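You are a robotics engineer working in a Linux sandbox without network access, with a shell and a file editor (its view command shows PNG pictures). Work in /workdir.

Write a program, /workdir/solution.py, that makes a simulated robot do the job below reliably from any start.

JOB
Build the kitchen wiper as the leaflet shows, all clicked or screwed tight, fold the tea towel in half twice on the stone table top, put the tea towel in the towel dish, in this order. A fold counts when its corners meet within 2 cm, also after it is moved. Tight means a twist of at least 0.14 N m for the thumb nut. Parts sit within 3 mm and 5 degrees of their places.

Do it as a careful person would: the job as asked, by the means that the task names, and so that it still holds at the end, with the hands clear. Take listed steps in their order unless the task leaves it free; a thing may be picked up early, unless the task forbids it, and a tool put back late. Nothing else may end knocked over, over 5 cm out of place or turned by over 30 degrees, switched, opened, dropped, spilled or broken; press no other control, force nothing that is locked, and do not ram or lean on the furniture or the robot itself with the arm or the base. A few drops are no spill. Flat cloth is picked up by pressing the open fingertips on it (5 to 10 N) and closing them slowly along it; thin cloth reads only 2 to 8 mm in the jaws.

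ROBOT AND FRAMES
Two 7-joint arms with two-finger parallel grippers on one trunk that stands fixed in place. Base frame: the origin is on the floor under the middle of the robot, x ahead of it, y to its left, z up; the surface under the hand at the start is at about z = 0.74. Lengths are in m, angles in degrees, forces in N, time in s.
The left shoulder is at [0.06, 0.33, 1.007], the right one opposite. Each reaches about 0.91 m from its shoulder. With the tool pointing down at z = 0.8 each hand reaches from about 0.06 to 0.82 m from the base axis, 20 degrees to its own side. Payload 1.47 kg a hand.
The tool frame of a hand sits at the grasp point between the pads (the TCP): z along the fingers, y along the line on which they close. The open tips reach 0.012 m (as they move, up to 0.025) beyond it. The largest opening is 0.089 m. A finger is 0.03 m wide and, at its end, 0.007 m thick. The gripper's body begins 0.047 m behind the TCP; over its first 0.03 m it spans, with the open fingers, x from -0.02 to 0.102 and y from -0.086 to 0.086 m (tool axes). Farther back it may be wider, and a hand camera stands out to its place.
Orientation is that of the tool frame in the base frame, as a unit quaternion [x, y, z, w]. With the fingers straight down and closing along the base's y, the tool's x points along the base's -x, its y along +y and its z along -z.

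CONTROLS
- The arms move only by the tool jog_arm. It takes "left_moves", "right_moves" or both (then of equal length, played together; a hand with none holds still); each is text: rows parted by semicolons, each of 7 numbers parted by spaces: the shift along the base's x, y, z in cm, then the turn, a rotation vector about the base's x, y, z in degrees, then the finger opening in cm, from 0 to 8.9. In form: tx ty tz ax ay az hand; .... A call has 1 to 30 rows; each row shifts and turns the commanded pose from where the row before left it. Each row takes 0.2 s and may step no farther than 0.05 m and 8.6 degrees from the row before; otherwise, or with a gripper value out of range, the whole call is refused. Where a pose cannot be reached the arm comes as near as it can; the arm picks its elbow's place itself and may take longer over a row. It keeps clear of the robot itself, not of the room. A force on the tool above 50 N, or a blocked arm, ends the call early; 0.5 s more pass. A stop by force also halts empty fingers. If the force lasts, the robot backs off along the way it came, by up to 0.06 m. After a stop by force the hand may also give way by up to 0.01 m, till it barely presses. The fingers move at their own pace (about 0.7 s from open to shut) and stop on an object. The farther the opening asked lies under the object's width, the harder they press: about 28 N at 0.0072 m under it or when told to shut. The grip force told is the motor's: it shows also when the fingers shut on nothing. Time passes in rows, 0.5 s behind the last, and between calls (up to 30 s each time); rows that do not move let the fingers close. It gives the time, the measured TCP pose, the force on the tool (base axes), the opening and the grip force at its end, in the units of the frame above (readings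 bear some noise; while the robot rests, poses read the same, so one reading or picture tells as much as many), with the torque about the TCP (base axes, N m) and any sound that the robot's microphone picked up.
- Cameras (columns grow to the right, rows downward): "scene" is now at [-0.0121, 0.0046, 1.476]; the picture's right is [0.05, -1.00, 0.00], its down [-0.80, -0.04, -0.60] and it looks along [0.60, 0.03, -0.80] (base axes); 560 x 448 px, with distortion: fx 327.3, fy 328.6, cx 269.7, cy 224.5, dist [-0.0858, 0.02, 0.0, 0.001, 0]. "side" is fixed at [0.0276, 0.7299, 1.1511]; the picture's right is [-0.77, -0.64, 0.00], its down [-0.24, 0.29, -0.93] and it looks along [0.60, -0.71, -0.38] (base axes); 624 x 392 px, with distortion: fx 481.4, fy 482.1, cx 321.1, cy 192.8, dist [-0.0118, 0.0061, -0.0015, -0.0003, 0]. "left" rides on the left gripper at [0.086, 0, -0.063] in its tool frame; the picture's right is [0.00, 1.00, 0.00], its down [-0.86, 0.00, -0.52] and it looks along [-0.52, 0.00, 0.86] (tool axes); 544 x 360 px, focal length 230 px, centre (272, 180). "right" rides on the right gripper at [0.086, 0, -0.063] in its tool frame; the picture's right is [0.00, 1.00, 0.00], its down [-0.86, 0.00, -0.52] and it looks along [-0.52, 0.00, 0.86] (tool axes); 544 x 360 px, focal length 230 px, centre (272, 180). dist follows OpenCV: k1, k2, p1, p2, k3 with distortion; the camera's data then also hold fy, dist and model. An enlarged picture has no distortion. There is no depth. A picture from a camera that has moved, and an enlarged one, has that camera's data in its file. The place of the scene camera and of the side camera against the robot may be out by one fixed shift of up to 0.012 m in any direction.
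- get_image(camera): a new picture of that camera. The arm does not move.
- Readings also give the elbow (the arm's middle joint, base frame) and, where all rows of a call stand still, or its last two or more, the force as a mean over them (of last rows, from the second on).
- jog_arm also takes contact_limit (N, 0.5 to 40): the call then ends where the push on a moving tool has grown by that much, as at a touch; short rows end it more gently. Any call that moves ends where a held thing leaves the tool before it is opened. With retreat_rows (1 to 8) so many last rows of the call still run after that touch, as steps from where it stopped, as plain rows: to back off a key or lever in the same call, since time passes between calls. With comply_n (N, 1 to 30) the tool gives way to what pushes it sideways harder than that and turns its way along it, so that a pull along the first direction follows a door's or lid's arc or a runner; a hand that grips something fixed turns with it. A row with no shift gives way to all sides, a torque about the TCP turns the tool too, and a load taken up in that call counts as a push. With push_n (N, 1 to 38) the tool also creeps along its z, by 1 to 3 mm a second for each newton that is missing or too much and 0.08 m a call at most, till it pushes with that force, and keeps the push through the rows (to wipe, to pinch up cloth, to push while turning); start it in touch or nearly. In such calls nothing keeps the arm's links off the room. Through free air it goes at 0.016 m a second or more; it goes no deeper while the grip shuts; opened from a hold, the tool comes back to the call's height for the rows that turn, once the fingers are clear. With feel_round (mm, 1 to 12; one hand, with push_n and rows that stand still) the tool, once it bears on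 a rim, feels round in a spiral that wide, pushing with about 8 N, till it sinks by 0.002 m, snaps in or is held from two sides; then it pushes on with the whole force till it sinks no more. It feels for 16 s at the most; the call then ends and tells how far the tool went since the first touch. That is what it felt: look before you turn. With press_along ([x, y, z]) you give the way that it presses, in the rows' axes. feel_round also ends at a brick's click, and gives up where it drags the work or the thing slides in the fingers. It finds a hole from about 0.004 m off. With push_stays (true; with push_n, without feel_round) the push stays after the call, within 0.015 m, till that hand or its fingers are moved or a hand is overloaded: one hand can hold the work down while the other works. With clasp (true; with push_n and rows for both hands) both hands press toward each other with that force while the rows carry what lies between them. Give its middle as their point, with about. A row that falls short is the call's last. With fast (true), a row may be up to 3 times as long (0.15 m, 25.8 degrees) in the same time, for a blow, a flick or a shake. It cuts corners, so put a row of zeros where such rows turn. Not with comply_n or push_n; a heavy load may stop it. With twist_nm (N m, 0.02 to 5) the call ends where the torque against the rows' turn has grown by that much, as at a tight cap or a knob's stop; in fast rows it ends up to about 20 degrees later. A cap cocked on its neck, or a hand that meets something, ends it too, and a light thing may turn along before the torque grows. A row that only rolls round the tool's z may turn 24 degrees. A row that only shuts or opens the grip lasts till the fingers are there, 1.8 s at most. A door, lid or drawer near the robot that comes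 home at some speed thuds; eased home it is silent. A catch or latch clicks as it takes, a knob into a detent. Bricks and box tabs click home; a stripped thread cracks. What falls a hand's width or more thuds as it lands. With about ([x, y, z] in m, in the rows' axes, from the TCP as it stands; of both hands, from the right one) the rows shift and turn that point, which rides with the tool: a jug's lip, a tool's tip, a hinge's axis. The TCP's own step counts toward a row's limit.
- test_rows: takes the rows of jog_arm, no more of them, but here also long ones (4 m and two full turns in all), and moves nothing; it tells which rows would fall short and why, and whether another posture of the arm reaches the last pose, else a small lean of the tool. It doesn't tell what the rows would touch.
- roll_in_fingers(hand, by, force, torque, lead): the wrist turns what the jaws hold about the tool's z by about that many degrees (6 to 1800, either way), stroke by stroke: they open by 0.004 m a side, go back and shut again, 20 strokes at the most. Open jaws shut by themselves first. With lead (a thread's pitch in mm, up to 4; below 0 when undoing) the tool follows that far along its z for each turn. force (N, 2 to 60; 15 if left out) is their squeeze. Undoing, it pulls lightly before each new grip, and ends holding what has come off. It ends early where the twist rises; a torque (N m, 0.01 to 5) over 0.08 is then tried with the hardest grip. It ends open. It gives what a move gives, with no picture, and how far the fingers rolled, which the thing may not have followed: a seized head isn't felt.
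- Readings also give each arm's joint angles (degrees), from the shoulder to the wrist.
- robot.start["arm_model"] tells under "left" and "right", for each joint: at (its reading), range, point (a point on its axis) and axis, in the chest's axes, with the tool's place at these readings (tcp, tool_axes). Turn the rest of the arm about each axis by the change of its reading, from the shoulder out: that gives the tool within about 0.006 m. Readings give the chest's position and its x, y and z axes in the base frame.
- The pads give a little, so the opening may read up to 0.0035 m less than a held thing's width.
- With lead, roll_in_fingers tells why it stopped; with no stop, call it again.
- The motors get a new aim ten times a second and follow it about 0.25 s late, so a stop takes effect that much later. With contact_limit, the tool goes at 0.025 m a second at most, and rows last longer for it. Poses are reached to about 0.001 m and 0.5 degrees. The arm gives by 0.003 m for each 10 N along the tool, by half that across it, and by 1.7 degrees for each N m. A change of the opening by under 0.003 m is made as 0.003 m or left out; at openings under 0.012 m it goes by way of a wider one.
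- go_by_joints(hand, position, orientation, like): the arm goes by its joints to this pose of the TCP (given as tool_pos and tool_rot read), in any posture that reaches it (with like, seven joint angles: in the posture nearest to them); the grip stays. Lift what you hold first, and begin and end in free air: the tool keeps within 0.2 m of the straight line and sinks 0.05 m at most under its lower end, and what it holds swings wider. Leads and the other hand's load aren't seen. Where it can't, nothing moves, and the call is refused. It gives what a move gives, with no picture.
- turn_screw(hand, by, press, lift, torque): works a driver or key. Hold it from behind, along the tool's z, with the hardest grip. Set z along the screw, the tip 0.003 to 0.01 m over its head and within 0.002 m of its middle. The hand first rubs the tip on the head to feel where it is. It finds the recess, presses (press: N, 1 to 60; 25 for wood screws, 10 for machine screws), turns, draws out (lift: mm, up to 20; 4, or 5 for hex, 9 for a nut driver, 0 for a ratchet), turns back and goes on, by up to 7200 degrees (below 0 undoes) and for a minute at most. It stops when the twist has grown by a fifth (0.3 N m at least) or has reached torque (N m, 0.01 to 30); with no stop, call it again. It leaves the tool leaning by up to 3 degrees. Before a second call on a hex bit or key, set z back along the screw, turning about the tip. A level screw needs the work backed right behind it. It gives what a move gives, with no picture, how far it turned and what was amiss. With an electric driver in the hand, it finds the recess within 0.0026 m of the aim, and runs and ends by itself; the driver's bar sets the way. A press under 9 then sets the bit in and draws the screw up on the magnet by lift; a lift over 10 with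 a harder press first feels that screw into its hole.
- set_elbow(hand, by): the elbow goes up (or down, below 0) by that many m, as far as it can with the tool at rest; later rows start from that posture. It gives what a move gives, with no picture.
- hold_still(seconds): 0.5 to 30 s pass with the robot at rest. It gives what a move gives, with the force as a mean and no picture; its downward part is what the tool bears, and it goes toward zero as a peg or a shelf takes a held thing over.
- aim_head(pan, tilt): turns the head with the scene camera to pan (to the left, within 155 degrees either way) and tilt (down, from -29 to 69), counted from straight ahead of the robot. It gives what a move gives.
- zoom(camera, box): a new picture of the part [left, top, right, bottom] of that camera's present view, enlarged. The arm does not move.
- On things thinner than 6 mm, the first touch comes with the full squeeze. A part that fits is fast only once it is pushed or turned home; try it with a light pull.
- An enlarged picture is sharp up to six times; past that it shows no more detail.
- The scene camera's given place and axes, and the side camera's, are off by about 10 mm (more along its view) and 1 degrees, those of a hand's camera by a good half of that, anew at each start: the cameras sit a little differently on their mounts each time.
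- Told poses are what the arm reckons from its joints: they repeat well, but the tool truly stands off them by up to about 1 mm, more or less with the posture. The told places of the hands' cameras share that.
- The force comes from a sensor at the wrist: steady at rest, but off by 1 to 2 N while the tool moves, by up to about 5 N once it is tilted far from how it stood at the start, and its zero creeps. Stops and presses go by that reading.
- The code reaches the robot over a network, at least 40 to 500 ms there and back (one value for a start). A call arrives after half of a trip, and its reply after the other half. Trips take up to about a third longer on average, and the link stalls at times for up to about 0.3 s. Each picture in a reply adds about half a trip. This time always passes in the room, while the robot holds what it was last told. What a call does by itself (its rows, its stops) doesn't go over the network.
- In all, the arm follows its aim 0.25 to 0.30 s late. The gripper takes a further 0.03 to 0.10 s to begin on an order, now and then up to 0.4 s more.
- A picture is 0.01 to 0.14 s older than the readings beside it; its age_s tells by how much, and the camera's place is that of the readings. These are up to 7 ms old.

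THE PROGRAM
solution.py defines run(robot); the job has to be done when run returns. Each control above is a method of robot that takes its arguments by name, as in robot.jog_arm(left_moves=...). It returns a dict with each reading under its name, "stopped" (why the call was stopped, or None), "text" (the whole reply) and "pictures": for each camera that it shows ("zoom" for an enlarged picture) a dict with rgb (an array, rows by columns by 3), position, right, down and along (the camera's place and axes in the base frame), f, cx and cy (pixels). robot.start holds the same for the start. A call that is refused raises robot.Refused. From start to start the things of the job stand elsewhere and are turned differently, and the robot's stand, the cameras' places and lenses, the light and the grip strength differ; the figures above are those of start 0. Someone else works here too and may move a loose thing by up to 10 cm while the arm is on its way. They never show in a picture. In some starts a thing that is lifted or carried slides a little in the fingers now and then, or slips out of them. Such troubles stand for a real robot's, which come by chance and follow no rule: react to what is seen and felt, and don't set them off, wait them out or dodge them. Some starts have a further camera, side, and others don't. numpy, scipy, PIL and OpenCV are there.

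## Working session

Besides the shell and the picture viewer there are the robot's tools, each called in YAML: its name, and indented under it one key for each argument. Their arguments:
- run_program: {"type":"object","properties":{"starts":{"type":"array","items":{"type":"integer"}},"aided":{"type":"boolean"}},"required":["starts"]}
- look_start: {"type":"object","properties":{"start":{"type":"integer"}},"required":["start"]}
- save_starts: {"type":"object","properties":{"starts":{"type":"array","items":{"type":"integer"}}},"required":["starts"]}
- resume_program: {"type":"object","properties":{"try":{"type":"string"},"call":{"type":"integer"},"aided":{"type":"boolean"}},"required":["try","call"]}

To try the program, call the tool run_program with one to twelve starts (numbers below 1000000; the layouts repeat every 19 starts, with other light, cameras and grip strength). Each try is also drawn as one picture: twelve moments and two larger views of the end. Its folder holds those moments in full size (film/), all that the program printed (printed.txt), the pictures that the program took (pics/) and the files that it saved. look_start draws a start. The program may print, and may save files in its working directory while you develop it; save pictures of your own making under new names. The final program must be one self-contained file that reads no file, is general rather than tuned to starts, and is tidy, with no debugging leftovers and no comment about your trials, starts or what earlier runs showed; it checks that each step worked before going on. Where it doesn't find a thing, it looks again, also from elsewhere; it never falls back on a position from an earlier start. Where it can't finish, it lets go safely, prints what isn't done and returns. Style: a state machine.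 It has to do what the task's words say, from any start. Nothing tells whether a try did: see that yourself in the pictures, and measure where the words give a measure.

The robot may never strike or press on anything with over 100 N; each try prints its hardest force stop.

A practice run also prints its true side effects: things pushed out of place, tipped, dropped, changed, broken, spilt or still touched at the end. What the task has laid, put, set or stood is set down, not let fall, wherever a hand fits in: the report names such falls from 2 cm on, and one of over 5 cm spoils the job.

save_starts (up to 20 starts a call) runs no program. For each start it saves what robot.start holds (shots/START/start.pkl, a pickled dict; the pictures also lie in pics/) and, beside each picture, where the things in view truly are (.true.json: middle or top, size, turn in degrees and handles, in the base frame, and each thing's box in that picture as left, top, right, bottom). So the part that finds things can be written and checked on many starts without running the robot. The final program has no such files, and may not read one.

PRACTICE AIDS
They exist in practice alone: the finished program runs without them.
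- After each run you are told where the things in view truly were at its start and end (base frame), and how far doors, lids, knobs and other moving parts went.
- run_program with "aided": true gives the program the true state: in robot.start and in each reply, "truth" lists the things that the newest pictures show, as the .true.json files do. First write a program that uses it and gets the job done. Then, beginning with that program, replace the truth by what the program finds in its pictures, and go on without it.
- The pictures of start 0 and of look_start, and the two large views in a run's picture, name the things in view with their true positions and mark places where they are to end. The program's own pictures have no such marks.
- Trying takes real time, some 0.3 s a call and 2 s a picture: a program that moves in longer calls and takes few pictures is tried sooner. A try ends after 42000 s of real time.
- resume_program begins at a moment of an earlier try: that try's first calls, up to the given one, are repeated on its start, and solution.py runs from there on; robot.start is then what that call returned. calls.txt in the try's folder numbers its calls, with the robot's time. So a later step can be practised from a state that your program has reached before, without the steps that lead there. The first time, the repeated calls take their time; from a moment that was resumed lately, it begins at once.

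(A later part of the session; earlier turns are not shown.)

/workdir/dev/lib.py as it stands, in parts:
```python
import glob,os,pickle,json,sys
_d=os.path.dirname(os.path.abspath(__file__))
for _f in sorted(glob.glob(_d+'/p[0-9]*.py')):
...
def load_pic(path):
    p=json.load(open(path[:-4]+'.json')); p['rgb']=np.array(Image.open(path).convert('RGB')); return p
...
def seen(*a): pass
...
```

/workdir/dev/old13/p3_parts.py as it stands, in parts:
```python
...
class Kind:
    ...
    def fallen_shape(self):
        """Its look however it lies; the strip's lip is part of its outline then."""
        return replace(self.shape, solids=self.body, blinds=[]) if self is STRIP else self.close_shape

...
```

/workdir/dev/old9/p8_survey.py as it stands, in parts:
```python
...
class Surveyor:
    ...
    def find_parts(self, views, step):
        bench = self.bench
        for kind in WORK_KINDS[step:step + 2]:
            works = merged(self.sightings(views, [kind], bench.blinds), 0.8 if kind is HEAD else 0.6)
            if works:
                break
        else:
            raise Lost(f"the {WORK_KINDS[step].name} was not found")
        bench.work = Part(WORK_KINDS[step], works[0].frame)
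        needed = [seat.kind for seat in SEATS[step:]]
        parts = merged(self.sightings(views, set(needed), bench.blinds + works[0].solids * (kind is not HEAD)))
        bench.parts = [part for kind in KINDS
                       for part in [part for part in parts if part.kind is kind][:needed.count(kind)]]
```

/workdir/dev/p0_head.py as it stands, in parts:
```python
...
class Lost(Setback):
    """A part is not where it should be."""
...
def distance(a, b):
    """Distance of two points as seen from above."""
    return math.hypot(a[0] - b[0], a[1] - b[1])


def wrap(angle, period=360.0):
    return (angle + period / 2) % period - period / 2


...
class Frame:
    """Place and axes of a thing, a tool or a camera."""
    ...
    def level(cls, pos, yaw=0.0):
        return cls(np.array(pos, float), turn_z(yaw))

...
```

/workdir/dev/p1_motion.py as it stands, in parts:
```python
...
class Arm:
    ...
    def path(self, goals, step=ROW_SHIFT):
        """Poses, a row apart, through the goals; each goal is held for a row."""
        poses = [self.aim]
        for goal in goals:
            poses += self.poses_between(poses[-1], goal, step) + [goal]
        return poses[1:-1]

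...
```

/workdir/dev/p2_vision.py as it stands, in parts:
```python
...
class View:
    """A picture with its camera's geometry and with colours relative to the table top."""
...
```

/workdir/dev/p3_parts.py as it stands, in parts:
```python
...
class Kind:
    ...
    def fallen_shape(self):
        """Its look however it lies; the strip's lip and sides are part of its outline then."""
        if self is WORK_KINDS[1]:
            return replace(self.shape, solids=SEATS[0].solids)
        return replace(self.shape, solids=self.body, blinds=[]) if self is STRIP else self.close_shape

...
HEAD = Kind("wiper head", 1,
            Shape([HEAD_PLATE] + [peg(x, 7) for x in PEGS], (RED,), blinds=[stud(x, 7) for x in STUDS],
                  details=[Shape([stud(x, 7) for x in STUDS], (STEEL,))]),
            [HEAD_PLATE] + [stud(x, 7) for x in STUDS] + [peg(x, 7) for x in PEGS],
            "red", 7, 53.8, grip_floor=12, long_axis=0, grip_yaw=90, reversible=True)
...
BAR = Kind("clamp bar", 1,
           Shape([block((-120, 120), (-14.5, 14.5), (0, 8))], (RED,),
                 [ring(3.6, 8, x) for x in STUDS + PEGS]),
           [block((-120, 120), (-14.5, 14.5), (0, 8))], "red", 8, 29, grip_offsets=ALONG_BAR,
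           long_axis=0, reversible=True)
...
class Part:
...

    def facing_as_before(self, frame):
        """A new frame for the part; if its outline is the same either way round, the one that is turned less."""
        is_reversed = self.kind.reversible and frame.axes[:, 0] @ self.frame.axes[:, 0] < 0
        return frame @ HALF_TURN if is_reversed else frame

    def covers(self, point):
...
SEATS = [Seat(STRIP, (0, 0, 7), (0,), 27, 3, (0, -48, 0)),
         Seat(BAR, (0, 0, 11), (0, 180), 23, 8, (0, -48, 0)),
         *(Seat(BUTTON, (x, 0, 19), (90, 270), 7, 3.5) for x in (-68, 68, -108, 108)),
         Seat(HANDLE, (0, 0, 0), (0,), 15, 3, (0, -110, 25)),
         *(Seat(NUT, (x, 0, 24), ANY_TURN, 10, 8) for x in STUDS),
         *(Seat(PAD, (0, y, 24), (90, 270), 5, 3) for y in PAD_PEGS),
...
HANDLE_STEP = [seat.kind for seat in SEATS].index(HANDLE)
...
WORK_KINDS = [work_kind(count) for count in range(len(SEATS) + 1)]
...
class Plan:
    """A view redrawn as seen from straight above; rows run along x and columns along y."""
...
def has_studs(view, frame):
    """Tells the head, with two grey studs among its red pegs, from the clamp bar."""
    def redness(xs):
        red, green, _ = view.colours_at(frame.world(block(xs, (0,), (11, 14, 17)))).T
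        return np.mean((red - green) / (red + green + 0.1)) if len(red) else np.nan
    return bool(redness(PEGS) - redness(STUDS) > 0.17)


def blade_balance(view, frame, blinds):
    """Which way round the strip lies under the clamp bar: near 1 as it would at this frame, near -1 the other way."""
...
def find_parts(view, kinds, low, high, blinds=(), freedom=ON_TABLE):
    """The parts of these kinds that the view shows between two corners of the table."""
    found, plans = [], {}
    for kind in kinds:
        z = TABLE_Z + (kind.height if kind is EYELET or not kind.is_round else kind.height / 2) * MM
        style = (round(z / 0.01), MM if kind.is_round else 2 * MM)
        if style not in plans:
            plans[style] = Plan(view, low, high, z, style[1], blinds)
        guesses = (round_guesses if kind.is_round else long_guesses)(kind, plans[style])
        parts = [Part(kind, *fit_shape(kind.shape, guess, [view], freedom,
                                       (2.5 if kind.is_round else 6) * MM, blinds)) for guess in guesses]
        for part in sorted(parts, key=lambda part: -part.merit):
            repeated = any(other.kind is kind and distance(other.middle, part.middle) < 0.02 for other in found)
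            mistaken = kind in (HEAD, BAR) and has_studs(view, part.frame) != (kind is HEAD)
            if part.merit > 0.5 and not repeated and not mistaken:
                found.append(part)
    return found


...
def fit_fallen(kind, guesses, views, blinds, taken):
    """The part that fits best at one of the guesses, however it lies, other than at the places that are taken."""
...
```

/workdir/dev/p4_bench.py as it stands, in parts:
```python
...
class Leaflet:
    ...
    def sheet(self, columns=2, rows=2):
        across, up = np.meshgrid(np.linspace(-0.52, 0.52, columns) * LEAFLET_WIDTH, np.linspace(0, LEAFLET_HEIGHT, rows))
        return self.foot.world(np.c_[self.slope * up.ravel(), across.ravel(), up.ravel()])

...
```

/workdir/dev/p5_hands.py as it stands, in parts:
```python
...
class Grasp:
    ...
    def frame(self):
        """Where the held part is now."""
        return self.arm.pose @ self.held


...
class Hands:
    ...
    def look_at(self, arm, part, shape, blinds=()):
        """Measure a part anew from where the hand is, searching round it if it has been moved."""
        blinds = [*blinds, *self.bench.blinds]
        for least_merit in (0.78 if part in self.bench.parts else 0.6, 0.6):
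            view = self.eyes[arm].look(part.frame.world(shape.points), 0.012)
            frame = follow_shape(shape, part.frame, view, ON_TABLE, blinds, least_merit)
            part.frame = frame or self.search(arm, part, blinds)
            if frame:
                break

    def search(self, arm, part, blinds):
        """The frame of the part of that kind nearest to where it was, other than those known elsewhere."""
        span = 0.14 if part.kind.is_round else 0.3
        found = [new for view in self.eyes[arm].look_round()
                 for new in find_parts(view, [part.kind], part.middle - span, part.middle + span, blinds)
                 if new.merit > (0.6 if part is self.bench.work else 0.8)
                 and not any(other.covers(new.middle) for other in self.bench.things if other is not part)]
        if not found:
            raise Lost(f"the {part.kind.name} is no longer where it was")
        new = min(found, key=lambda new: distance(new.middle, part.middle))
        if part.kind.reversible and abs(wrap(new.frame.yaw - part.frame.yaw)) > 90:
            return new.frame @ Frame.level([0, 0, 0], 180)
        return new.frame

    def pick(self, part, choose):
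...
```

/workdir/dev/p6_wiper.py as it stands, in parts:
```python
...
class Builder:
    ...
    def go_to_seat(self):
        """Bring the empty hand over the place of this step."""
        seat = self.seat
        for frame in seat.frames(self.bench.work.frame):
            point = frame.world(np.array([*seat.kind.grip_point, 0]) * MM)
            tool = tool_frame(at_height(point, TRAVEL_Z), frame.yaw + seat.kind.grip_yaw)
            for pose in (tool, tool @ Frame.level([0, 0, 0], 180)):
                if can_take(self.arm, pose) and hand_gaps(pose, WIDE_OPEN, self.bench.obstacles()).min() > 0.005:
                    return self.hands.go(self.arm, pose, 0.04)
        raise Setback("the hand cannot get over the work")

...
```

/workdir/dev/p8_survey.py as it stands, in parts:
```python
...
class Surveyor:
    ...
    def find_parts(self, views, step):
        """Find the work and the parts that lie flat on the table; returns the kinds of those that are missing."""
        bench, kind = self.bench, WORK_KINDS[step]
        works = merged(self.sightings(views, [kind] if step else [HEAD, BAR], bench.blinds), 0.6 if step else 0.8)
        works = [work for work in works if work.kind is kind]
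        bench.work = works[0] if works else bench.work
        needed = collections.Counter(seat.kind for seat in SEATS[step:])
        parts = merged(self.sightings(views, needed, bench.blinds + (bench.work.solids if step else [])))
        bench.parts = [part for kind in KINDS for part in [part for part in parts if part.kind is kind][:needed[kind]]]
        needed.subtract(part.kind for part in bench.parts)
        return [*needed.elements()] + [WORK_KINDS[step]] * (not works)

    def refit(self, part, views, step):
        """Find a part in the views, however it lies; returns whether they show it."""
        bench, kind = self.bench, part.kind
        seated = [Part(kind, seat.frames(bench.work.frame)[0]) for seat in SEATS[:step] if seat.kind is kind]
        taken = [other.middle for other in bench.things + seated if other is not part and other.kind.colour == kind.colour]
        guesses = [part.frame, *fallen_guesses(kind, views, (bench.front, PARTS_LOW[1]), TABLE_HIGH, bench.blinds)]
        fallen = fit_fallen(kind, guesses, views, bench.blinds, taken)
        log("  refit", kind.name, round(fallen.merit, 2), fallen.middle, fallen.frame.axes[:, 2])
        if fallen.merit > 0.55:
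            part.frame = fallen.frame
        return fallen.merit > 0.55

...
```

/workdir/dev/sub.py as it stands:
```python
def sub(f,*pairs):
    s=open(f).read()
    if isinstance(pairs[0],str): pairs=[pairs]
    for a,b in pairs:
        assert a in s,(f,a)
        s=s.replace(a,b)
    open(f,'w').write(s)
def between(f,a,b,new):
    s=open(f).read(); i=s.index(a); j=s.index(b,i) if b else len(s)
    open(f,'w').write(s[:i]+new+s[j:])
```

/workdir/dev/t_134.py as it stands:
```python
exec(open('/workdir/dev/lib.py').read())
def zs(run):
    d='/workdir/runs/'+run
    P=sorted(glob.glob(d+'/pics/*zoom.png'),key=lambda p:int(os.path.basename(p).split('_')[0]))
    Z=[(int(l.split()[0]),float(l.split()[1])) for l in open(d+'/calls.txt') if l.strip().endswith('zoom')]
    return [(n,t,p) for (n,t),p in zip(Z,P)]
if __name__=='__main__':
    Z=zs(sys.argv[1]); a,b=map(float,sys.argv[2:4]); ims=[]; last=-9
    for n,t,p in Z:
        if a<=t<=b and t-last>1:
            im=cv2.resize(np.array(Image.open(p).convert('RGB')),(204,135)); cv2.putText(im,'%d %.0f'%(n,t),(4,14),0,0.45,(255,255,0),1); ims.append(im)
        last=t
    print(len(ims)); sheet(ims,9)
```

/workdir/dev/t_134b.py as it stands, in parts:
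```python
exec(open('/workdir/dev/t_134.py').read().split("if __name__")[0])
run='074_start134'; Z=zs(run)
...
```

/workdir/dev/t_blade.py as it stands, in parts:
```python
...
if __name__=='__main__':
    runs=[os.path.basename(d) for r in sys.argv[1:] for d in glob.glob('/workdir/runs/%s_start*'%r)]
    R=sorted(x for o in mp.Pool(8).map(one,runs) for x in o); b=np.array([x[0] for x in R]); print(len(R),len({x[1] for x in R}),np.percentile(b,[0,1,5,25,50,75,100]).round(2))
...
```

View /workdir/pics/m1.png

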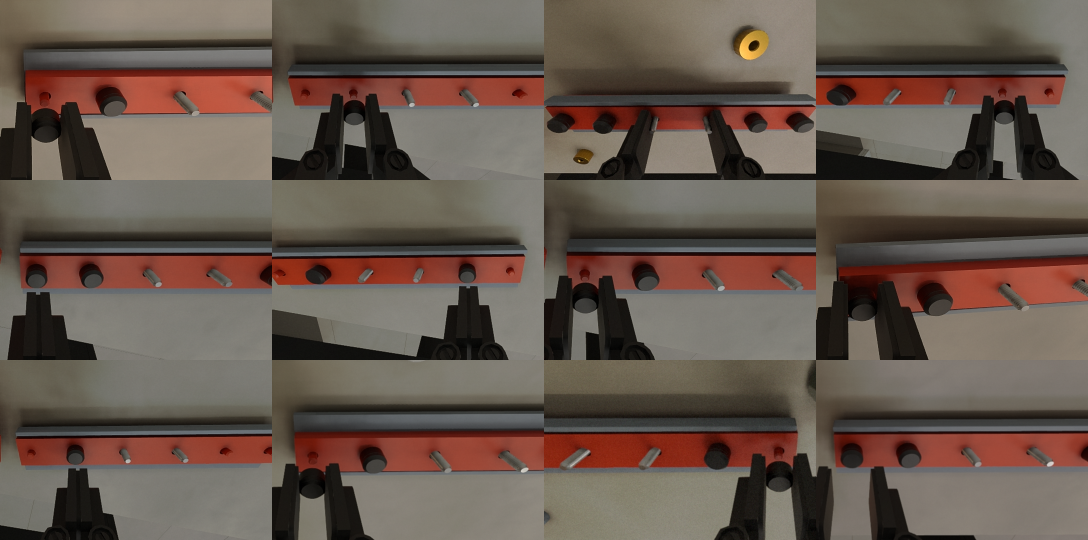

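View /workdir/pics/m.png

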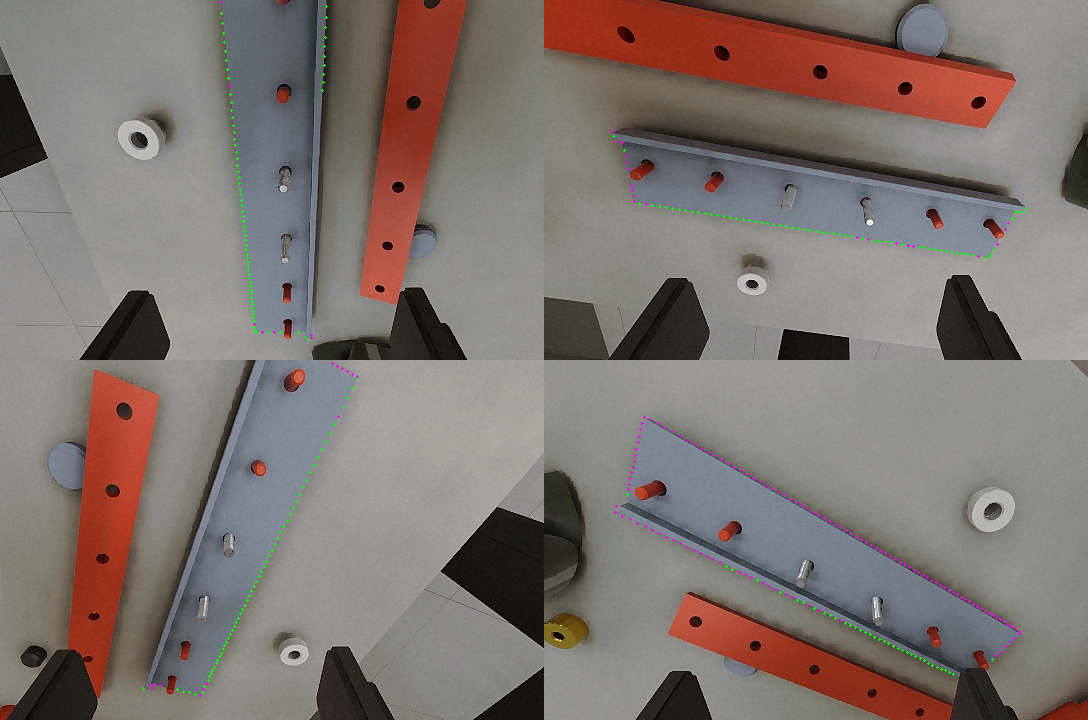

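```bash
cd /workdir/dev; cat > e.py <<'E'
from sub import *
sub('p3_parts.py','''        """Its look however it lies; the strip's lip and sides are part of its outline then."""
        if self is WORK_KINDS[1]:
            return replace(self.shape, solids=SEATS[0].solids)
''','''        """Its look however it lies; the strip's lip is part of its outline then."""
''')
sub('p3_parts.py','''    def facing_as_before(self, frame):
        """A new frame for the part; if its outline is the same either way round, the one that is turned less."""
        is_reversed = self.kind.reversible and frame.axes[:, 0] @ self.frame.axes[:, 0] < 0
        return frame @ HALF_TURN if is_reversed else frame
''','''    def faces_like(self, frame):
        return frame.axes[:, 0] @ self.frame.axes[:, 0] > 0

    def facing_as_before(self, frame):
        """A new frame for the part; if its outline is the same either way round, the one that is turned less."""
        return frame @ HALF_TURN if self.kind.reversible and not self.faces_like(frame) else frame
''')
sub('p3_parts.py','''    """Tells the head, with two grey studs among its red pegs, from the clamp bar."""''','''    """Whether two grey studs stand among red pegs there, as on the head but not on the clamp bar."""''')
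sub('p3_parts.py','''kind in (HEAD, BAR) and has_studs(view, part.frame) != (kind is HEAD)''','''kind in (BAR, *WORK_KINDS[:2]) and has_studs(view, part.frame) == (kind is BAR)''')
sub('p5_hands.py','''        new = min(found, key=lambda new: distance(new.middle, part.middle))
        if part.kind.reversible and abs(wrap(new.frame.yaw - part.frame.yaw)) > 90:
            return new.frame @ Frame.level([0, 0, 0], 180)
        return new.frame
''','''        return part.facing_as_before(min(found, key=lambda new: distance(new.middle, part.middle)).frame)
''')
sub('p5_hands.py','''            if frame:
                break

''','''            if frame:
                break
        if part.kind in WORK_KINDS[2:HANDLE_STEP + 1] and blade_balance(view, part.frame, blinds) < -0.25:
            part.frame = part.frame @ HALF_TURN
            raise Lost("the wiper lies the other way round")

''')
sub('p6_wiper.py','tool @ Frame.level([0, 0, 0], 180)','tool @ HALF_TURN')
sub('p8_survey.py','''        bench.work = works[0] if works else bench.work
''','''        if works:
            bench.work = Part(kind, bench.work.facing_as_before(works[0].frame)) if step else works[0]
''')
sub('p8_survey.py','''        fallen = fit_fallen(''','''        if part is bench.work and step <= HANDLE_STEP:
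            guesses = list(filter(part.faces_like, guesses))
        fallen = fit_fallen(''')
E
python3 e.py; grep -n "\.merit" p[4-9]*.py | grep -v -E "corner|edge|bend|first|second" | cut -c1-140; python3 t_134b.py | cut -c1-330 | grep -v "^    "
cat > t_srch.py <<'E'
exec(open('/workdir/dev/t_134.py').read().split("if __name__")[0])
ims=[]
for d in sorted(glob.glob('/workdir/runs/%s_start*'%sys.argv[1])):
    run=os.path.basename(d); Z=zs(run); N={n for n,_,_ in Z}
    for i,(n,t,p) in enumerate(Z):
        if n-1 not in N and all(n+k in N for k in (1,2,3)):
            im=cv2.resize(np.array(Image.open(p).convert('RGB')),(362,240)); cv2.putText(im,'%s %d %.0f %s'%(run[9:],n,t,'found' if n+4 in N else 'LOST'),(4,14),0,0.5,(255,255,0),1); ims.append(im); print(run,n,p)
sheet(ims,4)
E
python3 t_srch.py 074 | wc -l
```

```text
p4_bench.py:167:    for part, _ in sorted(sightings, key=lambda sighting: sighting[1] / sighting[0].merit ** 4):
p4_bench.py:174:    groups.sort(key=lambda group: (group[0].kind.is_round, -sum(part.merit - least_merit + 0.15 for part in group)))
p4_bench.py:179:        if wanted and max(other.merit for other in group) > least_merit and not any(other.covers(part.middle) for other in p
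p5_hands.py:197:                 if new.merit > (0.6 if part is self.bench.work else 0.8)
p8_survey.py:105:        log("  refit", kind.name, round(fallen.merit, 2), fallen.middle, fallen.frame.axes[:, 2])
p8_survey.py:106:        if fallen.merit > 0.55:
p8_survey.py:108:        return fallen.merit > 0.55
[ 9.8467 -0.1881 -2.0516]
(261, 276) [([0.579, 0.059], -89, 0.98, np.float64(1.52)), ([0.579, 0.059], -89, 0.97, np.float64(1.52)), ([0.579, 0.059], -89, 0.97, np.float64(1.46)), ([0.579, 0.059], -89, 0.83, np.float64(1.2)), ([0.58, 0.059], -89, 0.74, np.float64(1.2)), ([0.58, 0.059], -89, 0.89, np.float64(1.15)), ([0.58, 0.06], -89, 0.56, np.float64(1.4
  merged [(array([0.5792, 0.0586, 0.74  ]), -89)]
(261, 290) [([0.579, 0.059], -89, 0.98, np.float64(1.52)), ([0.579, 0.059], -89, 0.97, np.float64(1.52)), ([0.579, 0.059], -89, 0.97, np.float64(1.46)), ([0.579, 0.059], -89, 0.83, np.float64(1.2)), ([0.58, 0.059], -89, 0.74, np.float64(1.2)), ([0.58, 0.059], -89, 0.89, np.float64(1.15)), ([0.58, 0.06], -89, 0.56, np.float64(1.4
  merged [(array([0.5792, 0.0586, 0.74  ]), -89)]
(314, 329) [([0.58, 0.058], -89, 0.96, np.float64(1.48)), ([0.579, 0.058], -89, 1.0, np.float64(1.48)), ([0.58, 0.058], -89, 0.98, np.float64(1.41)), ([0.58, 0.059], -88, 0.71, np.float64(1.25)), ([0.58, 0.059], -89, 0.64, np.float64(1.25)), ([0.579, 0.059], -88, 0.77, np.float64(1.2)), ([0.58, 0.059], -89, 0.52, np.float64(1.35
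  merged [(array([0.5795, 0.0584, 0.74  ]), -89)]
(314, 342) [([0.58, 0.058], -89, 0.96, np.float64(1.48)), ([0.579, 0.058], -89, 1.0, np.float64(1.48)), ([0.58, 0.058], -89, 0.98, np.float64(1.41)), ([0.58, 0.059], -88, 0.71, np.float64(1.25)), ([0.58, 0.059], -89, 0.64, np.float64(1.25)), ([0.579, 0.059], -88, 0.77, np.float64(1.2)), ([0.58, 0.059], -89, 0.52, np.float64(1.35
  merged [(array([0.5795, 0.0584, 0.74  ]), -89)]
(372, 387) [([0.579, 0.058], -89, 0.99, np.float64(1.48)), ([0.579, 0.059], -89, 0.99, np.float64(1.48)), ([0.579, 0.059], -89, 0.99, np.float64(1.42)), ([0.58, 0.059], -89, 0.57, np.float64(1.25)), ([0.58, 0.059], -89, 0.57, np.float64(1.25)), ([0.579, 0.059], -88, 0.74, np.float64(1.2)), ([0.58, 0.059], -89, 0.52, np.float64(1
  merged [(array([0.5794, 0.0586, 0.74  ]), -89)]
(427, 442) [([0.58, 0.058], -89, 0.98, np.float64(1.48)), ([0.579, 0.058], -89, 1.0, np.float64(1.48)), ([0.579, 0.059], -89, 0.99, np.float64(1.42)), ([0.579, 0.059], -88, 0.72, np.float64(1.25)), ([0.58, 0.059], -89, 0.69, np.float64(1.25)), ([0.579, 0.059], -88, 0.79, np.float64(1.19)), ([0.58, 0.06], -89, 0.54, np.float64(1.
  merged [(array([0.5792, 0.0585, 0.74  ]), -89)]
(472, 487) [([0.508, -0.056], -90, 0.98, np.float64(1.3)), ([0.508, -0.056], -90, 0.99, np.float64(1.25)), ([0.509, -0.056], -90, 0.54, np.float64(1.21)), ([0.509, -0.056], -90, 0.93, np.float64(1.83))]
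  merged [(array([ 0.5083, -0.0561,  0.74  ]), -90)]
7
```

View /workdir/pics/m.png

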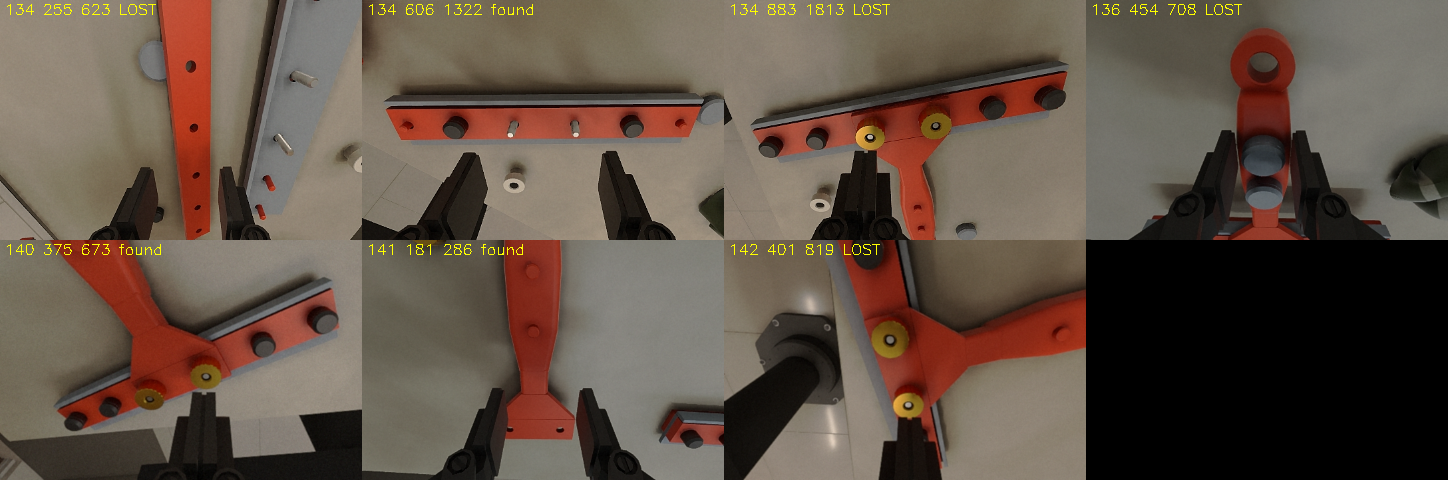

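```bash
cd /workdir/dev; cat > t_nut.py <<'E'
exec(open('/workdir/dev/t_134.py').read().split("if __name__")[0])
ims=[]
for s,n0 in ((134,883),(140,375),(142,401),(136,454)):
    Z=zs('074_start%d'%s); i=[n for n,_,_ in Z].index(n0); print(s,len(Z),len(glob.glob('/workdir/runs/074_start%d/pics/*zoom.png'%s)),sum(l.strip().endswith('zoom') for l in open('/workdir/runs/074_start%d/calls.txt'%s)),[(n,t) for n,t,_ in Z[i-7:i+1]])
    c=View(load_pic(Z[i][2])).tool.pos
    for n,t,p in (Z[i-6],Z[i-4],Z[i-2],Z[i]):
        pl=Plan(View(load_pic(p)),c-0.2,c+0.2,0.759,0.0015); im=np.ascontiguousarray((np.clip(pl.raw*160,0,255)*pl.seen[...,None]).astype(np.uint8)[::-1,::-1]); cv2.putText(im,'%d %d %.0f'%(s,n,t),(4,14),0,0.5,(255,255,0),1); ims.append(im)
sheet(ims,4)
E
python3 t_nut.py; grep -h "follow" /workdir/runs/073_start1*/log.txt | awk '$3!=1' | head -20
```

```text
134 435 435 435 [(697, 1464.3), (698, 1464.8), (783, 1619.4), (787, 1630.1), (798, 1656.0), (804, 1668.0), (805, 1668.3), (883, 1813.1)]
140 248 248 248 [(203, 363.5), (209, 374.5), (210, 375.0), (288, 516.6), (290, 520.3), (296, 533.1), (297, 533.5), (375, 672.7)]
142 206 206 206 [(225, 463.5), (226, 464.1), (304, 620.6), (306, 628.0), (316, 648.9), (322, 662.6), (323, 663.3), (401, 819.4)]
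136 385 385 385 [(409, 652.2), (415, 661.5), (416, 661.6), (432, 679.2), (434, 683.1), (440, 693.9), (441, 694.0), (454, 708.5)]
  follow 1.0 6 1.0 [ 3.6777 -0.1773  0.    ] [0.  0.  6.7]
  follow 0.75 6 0.0 [0. 0. 0.] [0. 0. 0.]
  follow 1.0 6 1.0 [23.5636 -0.6045  0.    ] [  0.    0.  -44.5]
  follow 1.0 2.5 1.0 [2.9648 1.233  0.    ] [0.  0.  7.2]
  follow 0.84 6 0.84 [0.0332 0.0158 0.    ] [0. 0. 0.]
  follow 1.0 2.5 1.0 [-2.4704 -1.33    0.    ] [0.  0.  5.7]
  follow 0.83 6 0.83 [ 0.9881 -1.685   0.    ] [0.  0.  1.6]
  follow 0.79 6 0.78 [0.5665 2.2294 0.    ] [ 0.  0. -2.]
  follow 1.0 6 1.0 [-3.9186 -2.722   0.    ] [0.  0.  8.9]
  follow 0.88 2.5 0.88 [ 0.9736 -2.0867  0.    ] [0.  0.  2.1]
  follow 0.57 6 0.14 [-4.5994 -1.3244  0.    ] [0. 0. 5.]
  follow 1.0 6 1.0 [-4.1476 -1.8648  0.    ] [ 0.   0.  10.9]
  follow 0.85 6 0.82 [ 1.0115 -0.681  -2.0959] [-0.4 -5.3 -0.5]
  follow 0.83 6 0.83 [-0.2311 -0.0478 -0.0444] [-0.  -0.4 -0.1]
  follow 0.81 6 0.81 [-0.6781  0.716   0.    ] [ 0.   0.  -0.2]
  follow 0.85 6 0.84 [0.7578 0.1425 0.    ] [0.  0.  0.4]
  follow 1.0 6 1.0 [ 2.3879 -3.9076  0.    ] [0.  0.  9.5]
  follow 1.0 2.5 1.0 [2.7264 4.2102 0.    ] [0.  0.  7.2]
  follow 1.0 6 1.0 [3.4918 1.5811 0.    ] [0.  0.  8.9]
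  follow 0.85 6 0.84 [ 0.5356 -0.4817  0.    ] [0. 0. 0.]
```

View /workdir/pics/m.png

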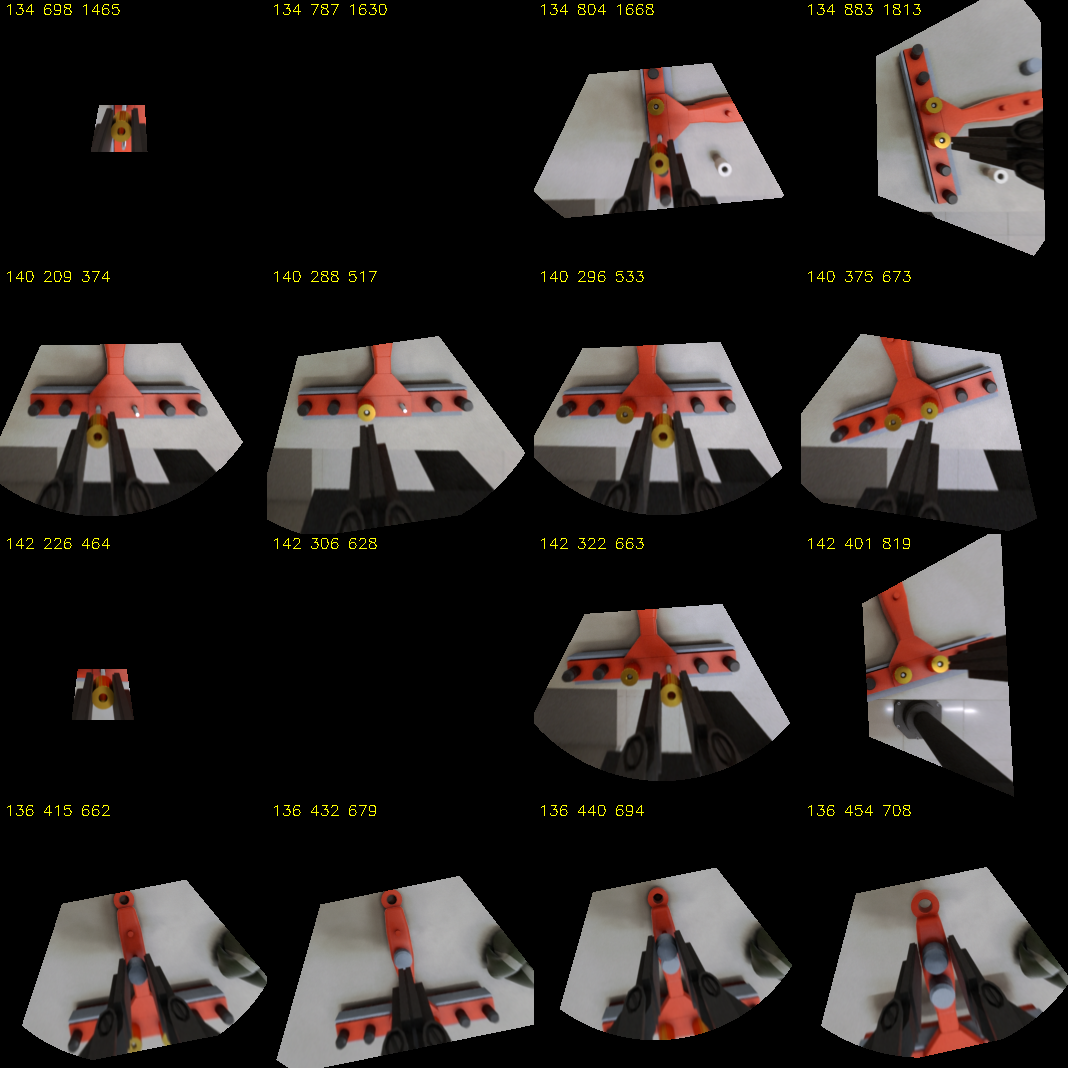

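```bash
cd /workdir; sed -n 415,466p runs/074_start136/calls.txt | awk '{printf "%s:%s%s ",$1,$2,($4=="zoom"?"z":"")}'; echo; grep -B1 -A22 "STATE fit_part 10" runs/073_start120/log.txt | cut -c1-170; cd dev; python3 - <<'E'
exec(open('/workdir/dev/t_134.py').read().split("if __name__")[0].replace("os.path.abspath(__file__)","'/workdir/dev/x'"),globals().update(__file__='/workdir/dev/x'))
Z=zs('074_start136'); i=[n for n,_,_ in Z].index(454)
sheet([cv2.resize(np.array(Image.open(p).convert('RGB')),(362,240)) for n,t,p in Z[i-2:i+4]],3)
E
```

```text
415:661.5z 416:661.6z 417:662.5 418:663.6 419:664.4 420:666.1 421:667.4 422:669.2 423:670.1 424:670.9 425:671.7 426:673.0 427:674.9 428:676.2 429:677.4 430:678.2 431:679.1 432:679.2z 433:683.0 434:683.1z 435:684.1 436:686.3 437:687.9 438:688.9 439:693.8 440:693.9z 441:694.0z 442:694.9 443:695.9 444:696.8 445:698.5 446:699.7 447:701.3 448:702.1 449:703.0 450:704.4 451:706.2 452:707.4 453:708.4 454:708.5z 455:708.7z 456:708.8z 457:709.0z 458:711.2 459:712.2 460:713.1 461:717.1 462:718.5 463:722.1 464:722.2z 465:722.4z 466:722.5z 
412 t616.5 jog_ l 2  [0.2502 0.2214 0.774 ] y-170.1 l0.2 F [-0.3  0.2 -0.1] Tz -0.01 g 0.023 16.4 J8/33 
STATE fit_part 10 
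413 t621.1 jog_ l 20  [0.5153 0.1365 0.8077] y-162.6 l0.3 F [-0.4  0.3 -0.3] Tz -0.01 g 0.0245 19.3 J-7/31 
414 zoom left [72, 82, 487, 356]
  follow 1.0 1 1.0 [-0.4071 -0.2916  0.    ] [ 0.  0. -0.]
415 zoom left [225, 219, 334, 291]
  follow 0.99 1 0.99 [-0.0714 -0.1049  0.    ] [0. 0. 0.]
416 t622.1 jog_ l 1  [0.5149 0.1347 0.805 ] y-162.6 l0.3 F [-0.3  0.3 -0.1] Tz -0.02 g 0.0245 19.7 J-7/31 
417 t623.1 jog_ l 2  [0.5144 0.1361 0.7979] y-162.6 l0.4 F [ 0.1 -0.1 -0.5] Tz -0.02 g 0.0245 19.1 J-6/30 
418 t623.9 jog_ l 1  [0.5147 0.1347 0.7978] y-162.6 l0.5 F [-0.3  0.  -0.3] Tz -0.01 g 0.0245 19.3 J-7/30 
  off [ 0.4502 -0.5645  7.8988] [-0.4533 -0.0693 -0.0124]
419 t625.7 jog_ l 5 {'contact_limit': 5} [0.5146 0.1346 0.7912] y-162.6 l0.3 F [-0.1  0.1  1.5] Tz -0.01 g 0.0245 19.2 J-6/30 stopped in row 5 (left hand): TOUCH
  left [ 0.3502 -0.6645  1.2988]
420 t626.9 jog_ l 3 {'push_n': 10} [0.515  0.1346 0.7909] y-162.6 l0.4 F [-2.4  0.7 10. ] Tz -0.01 g 0.0245 19.5 J-6/30 
  pushed [ 0.7502 -0.6645  0.9988]
421 t628.3 jog_ l 1  [0.5149 0.1347 0.791 ] y-162.6 l0.4 F [-0.3  0.1  0.3] Tz -0.01 g 0.0317 0.0 J-6/30 
422 t629.1 jog_ l 1  [0.5126 0.1354 0.8153] y-162.6 l0.4 F [-0.3  0.   0. ] Tz -0.01 g 0.0317 0.1 J-7/31 
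423 t629.9 jog_ l 1  [0.5154 0.1344 0.8214] y-162.6 l0.4 F [-0.2  0.3  0. ] Tz -0.02 g 0.0317 0.0 J-7/32 
STATE press_part 10 
424 t630.7 jog_ l 1  [0.5152 0.1348 0.8125] y-162.8 l0.1 F [-0.1  0.1 -0.1] Tz -0.01 g 0.0317 0.1 J-7/31 
425 t631.9 jog_ l 1  [0.5142 0.1347 0.8127] y-162.8 l0.1 F [-0.1  0.1  0.1] Tz -0.01 g 0.0 22.4 J-7/31 
426 t633.9 jog_ l 6 {'contact_limit': 4} [0.5148 0.1349 0.7996] y-162.6 l0.1 F [-0.7  0.2  1.5] Tz -0.01 g 0.0 22.6 J-6/30 stopped in row 6 (left hand): TOUCH
  top 1.0999999999999925
427 t635.0 jog_ l 3 {'push_n': 14} [0.5149 0.1348 0.7992] y-162.8 l0.2 F [-3.   1.1 13.1] Tz -0.01 g 0.0 21.8 J-6/30 
```

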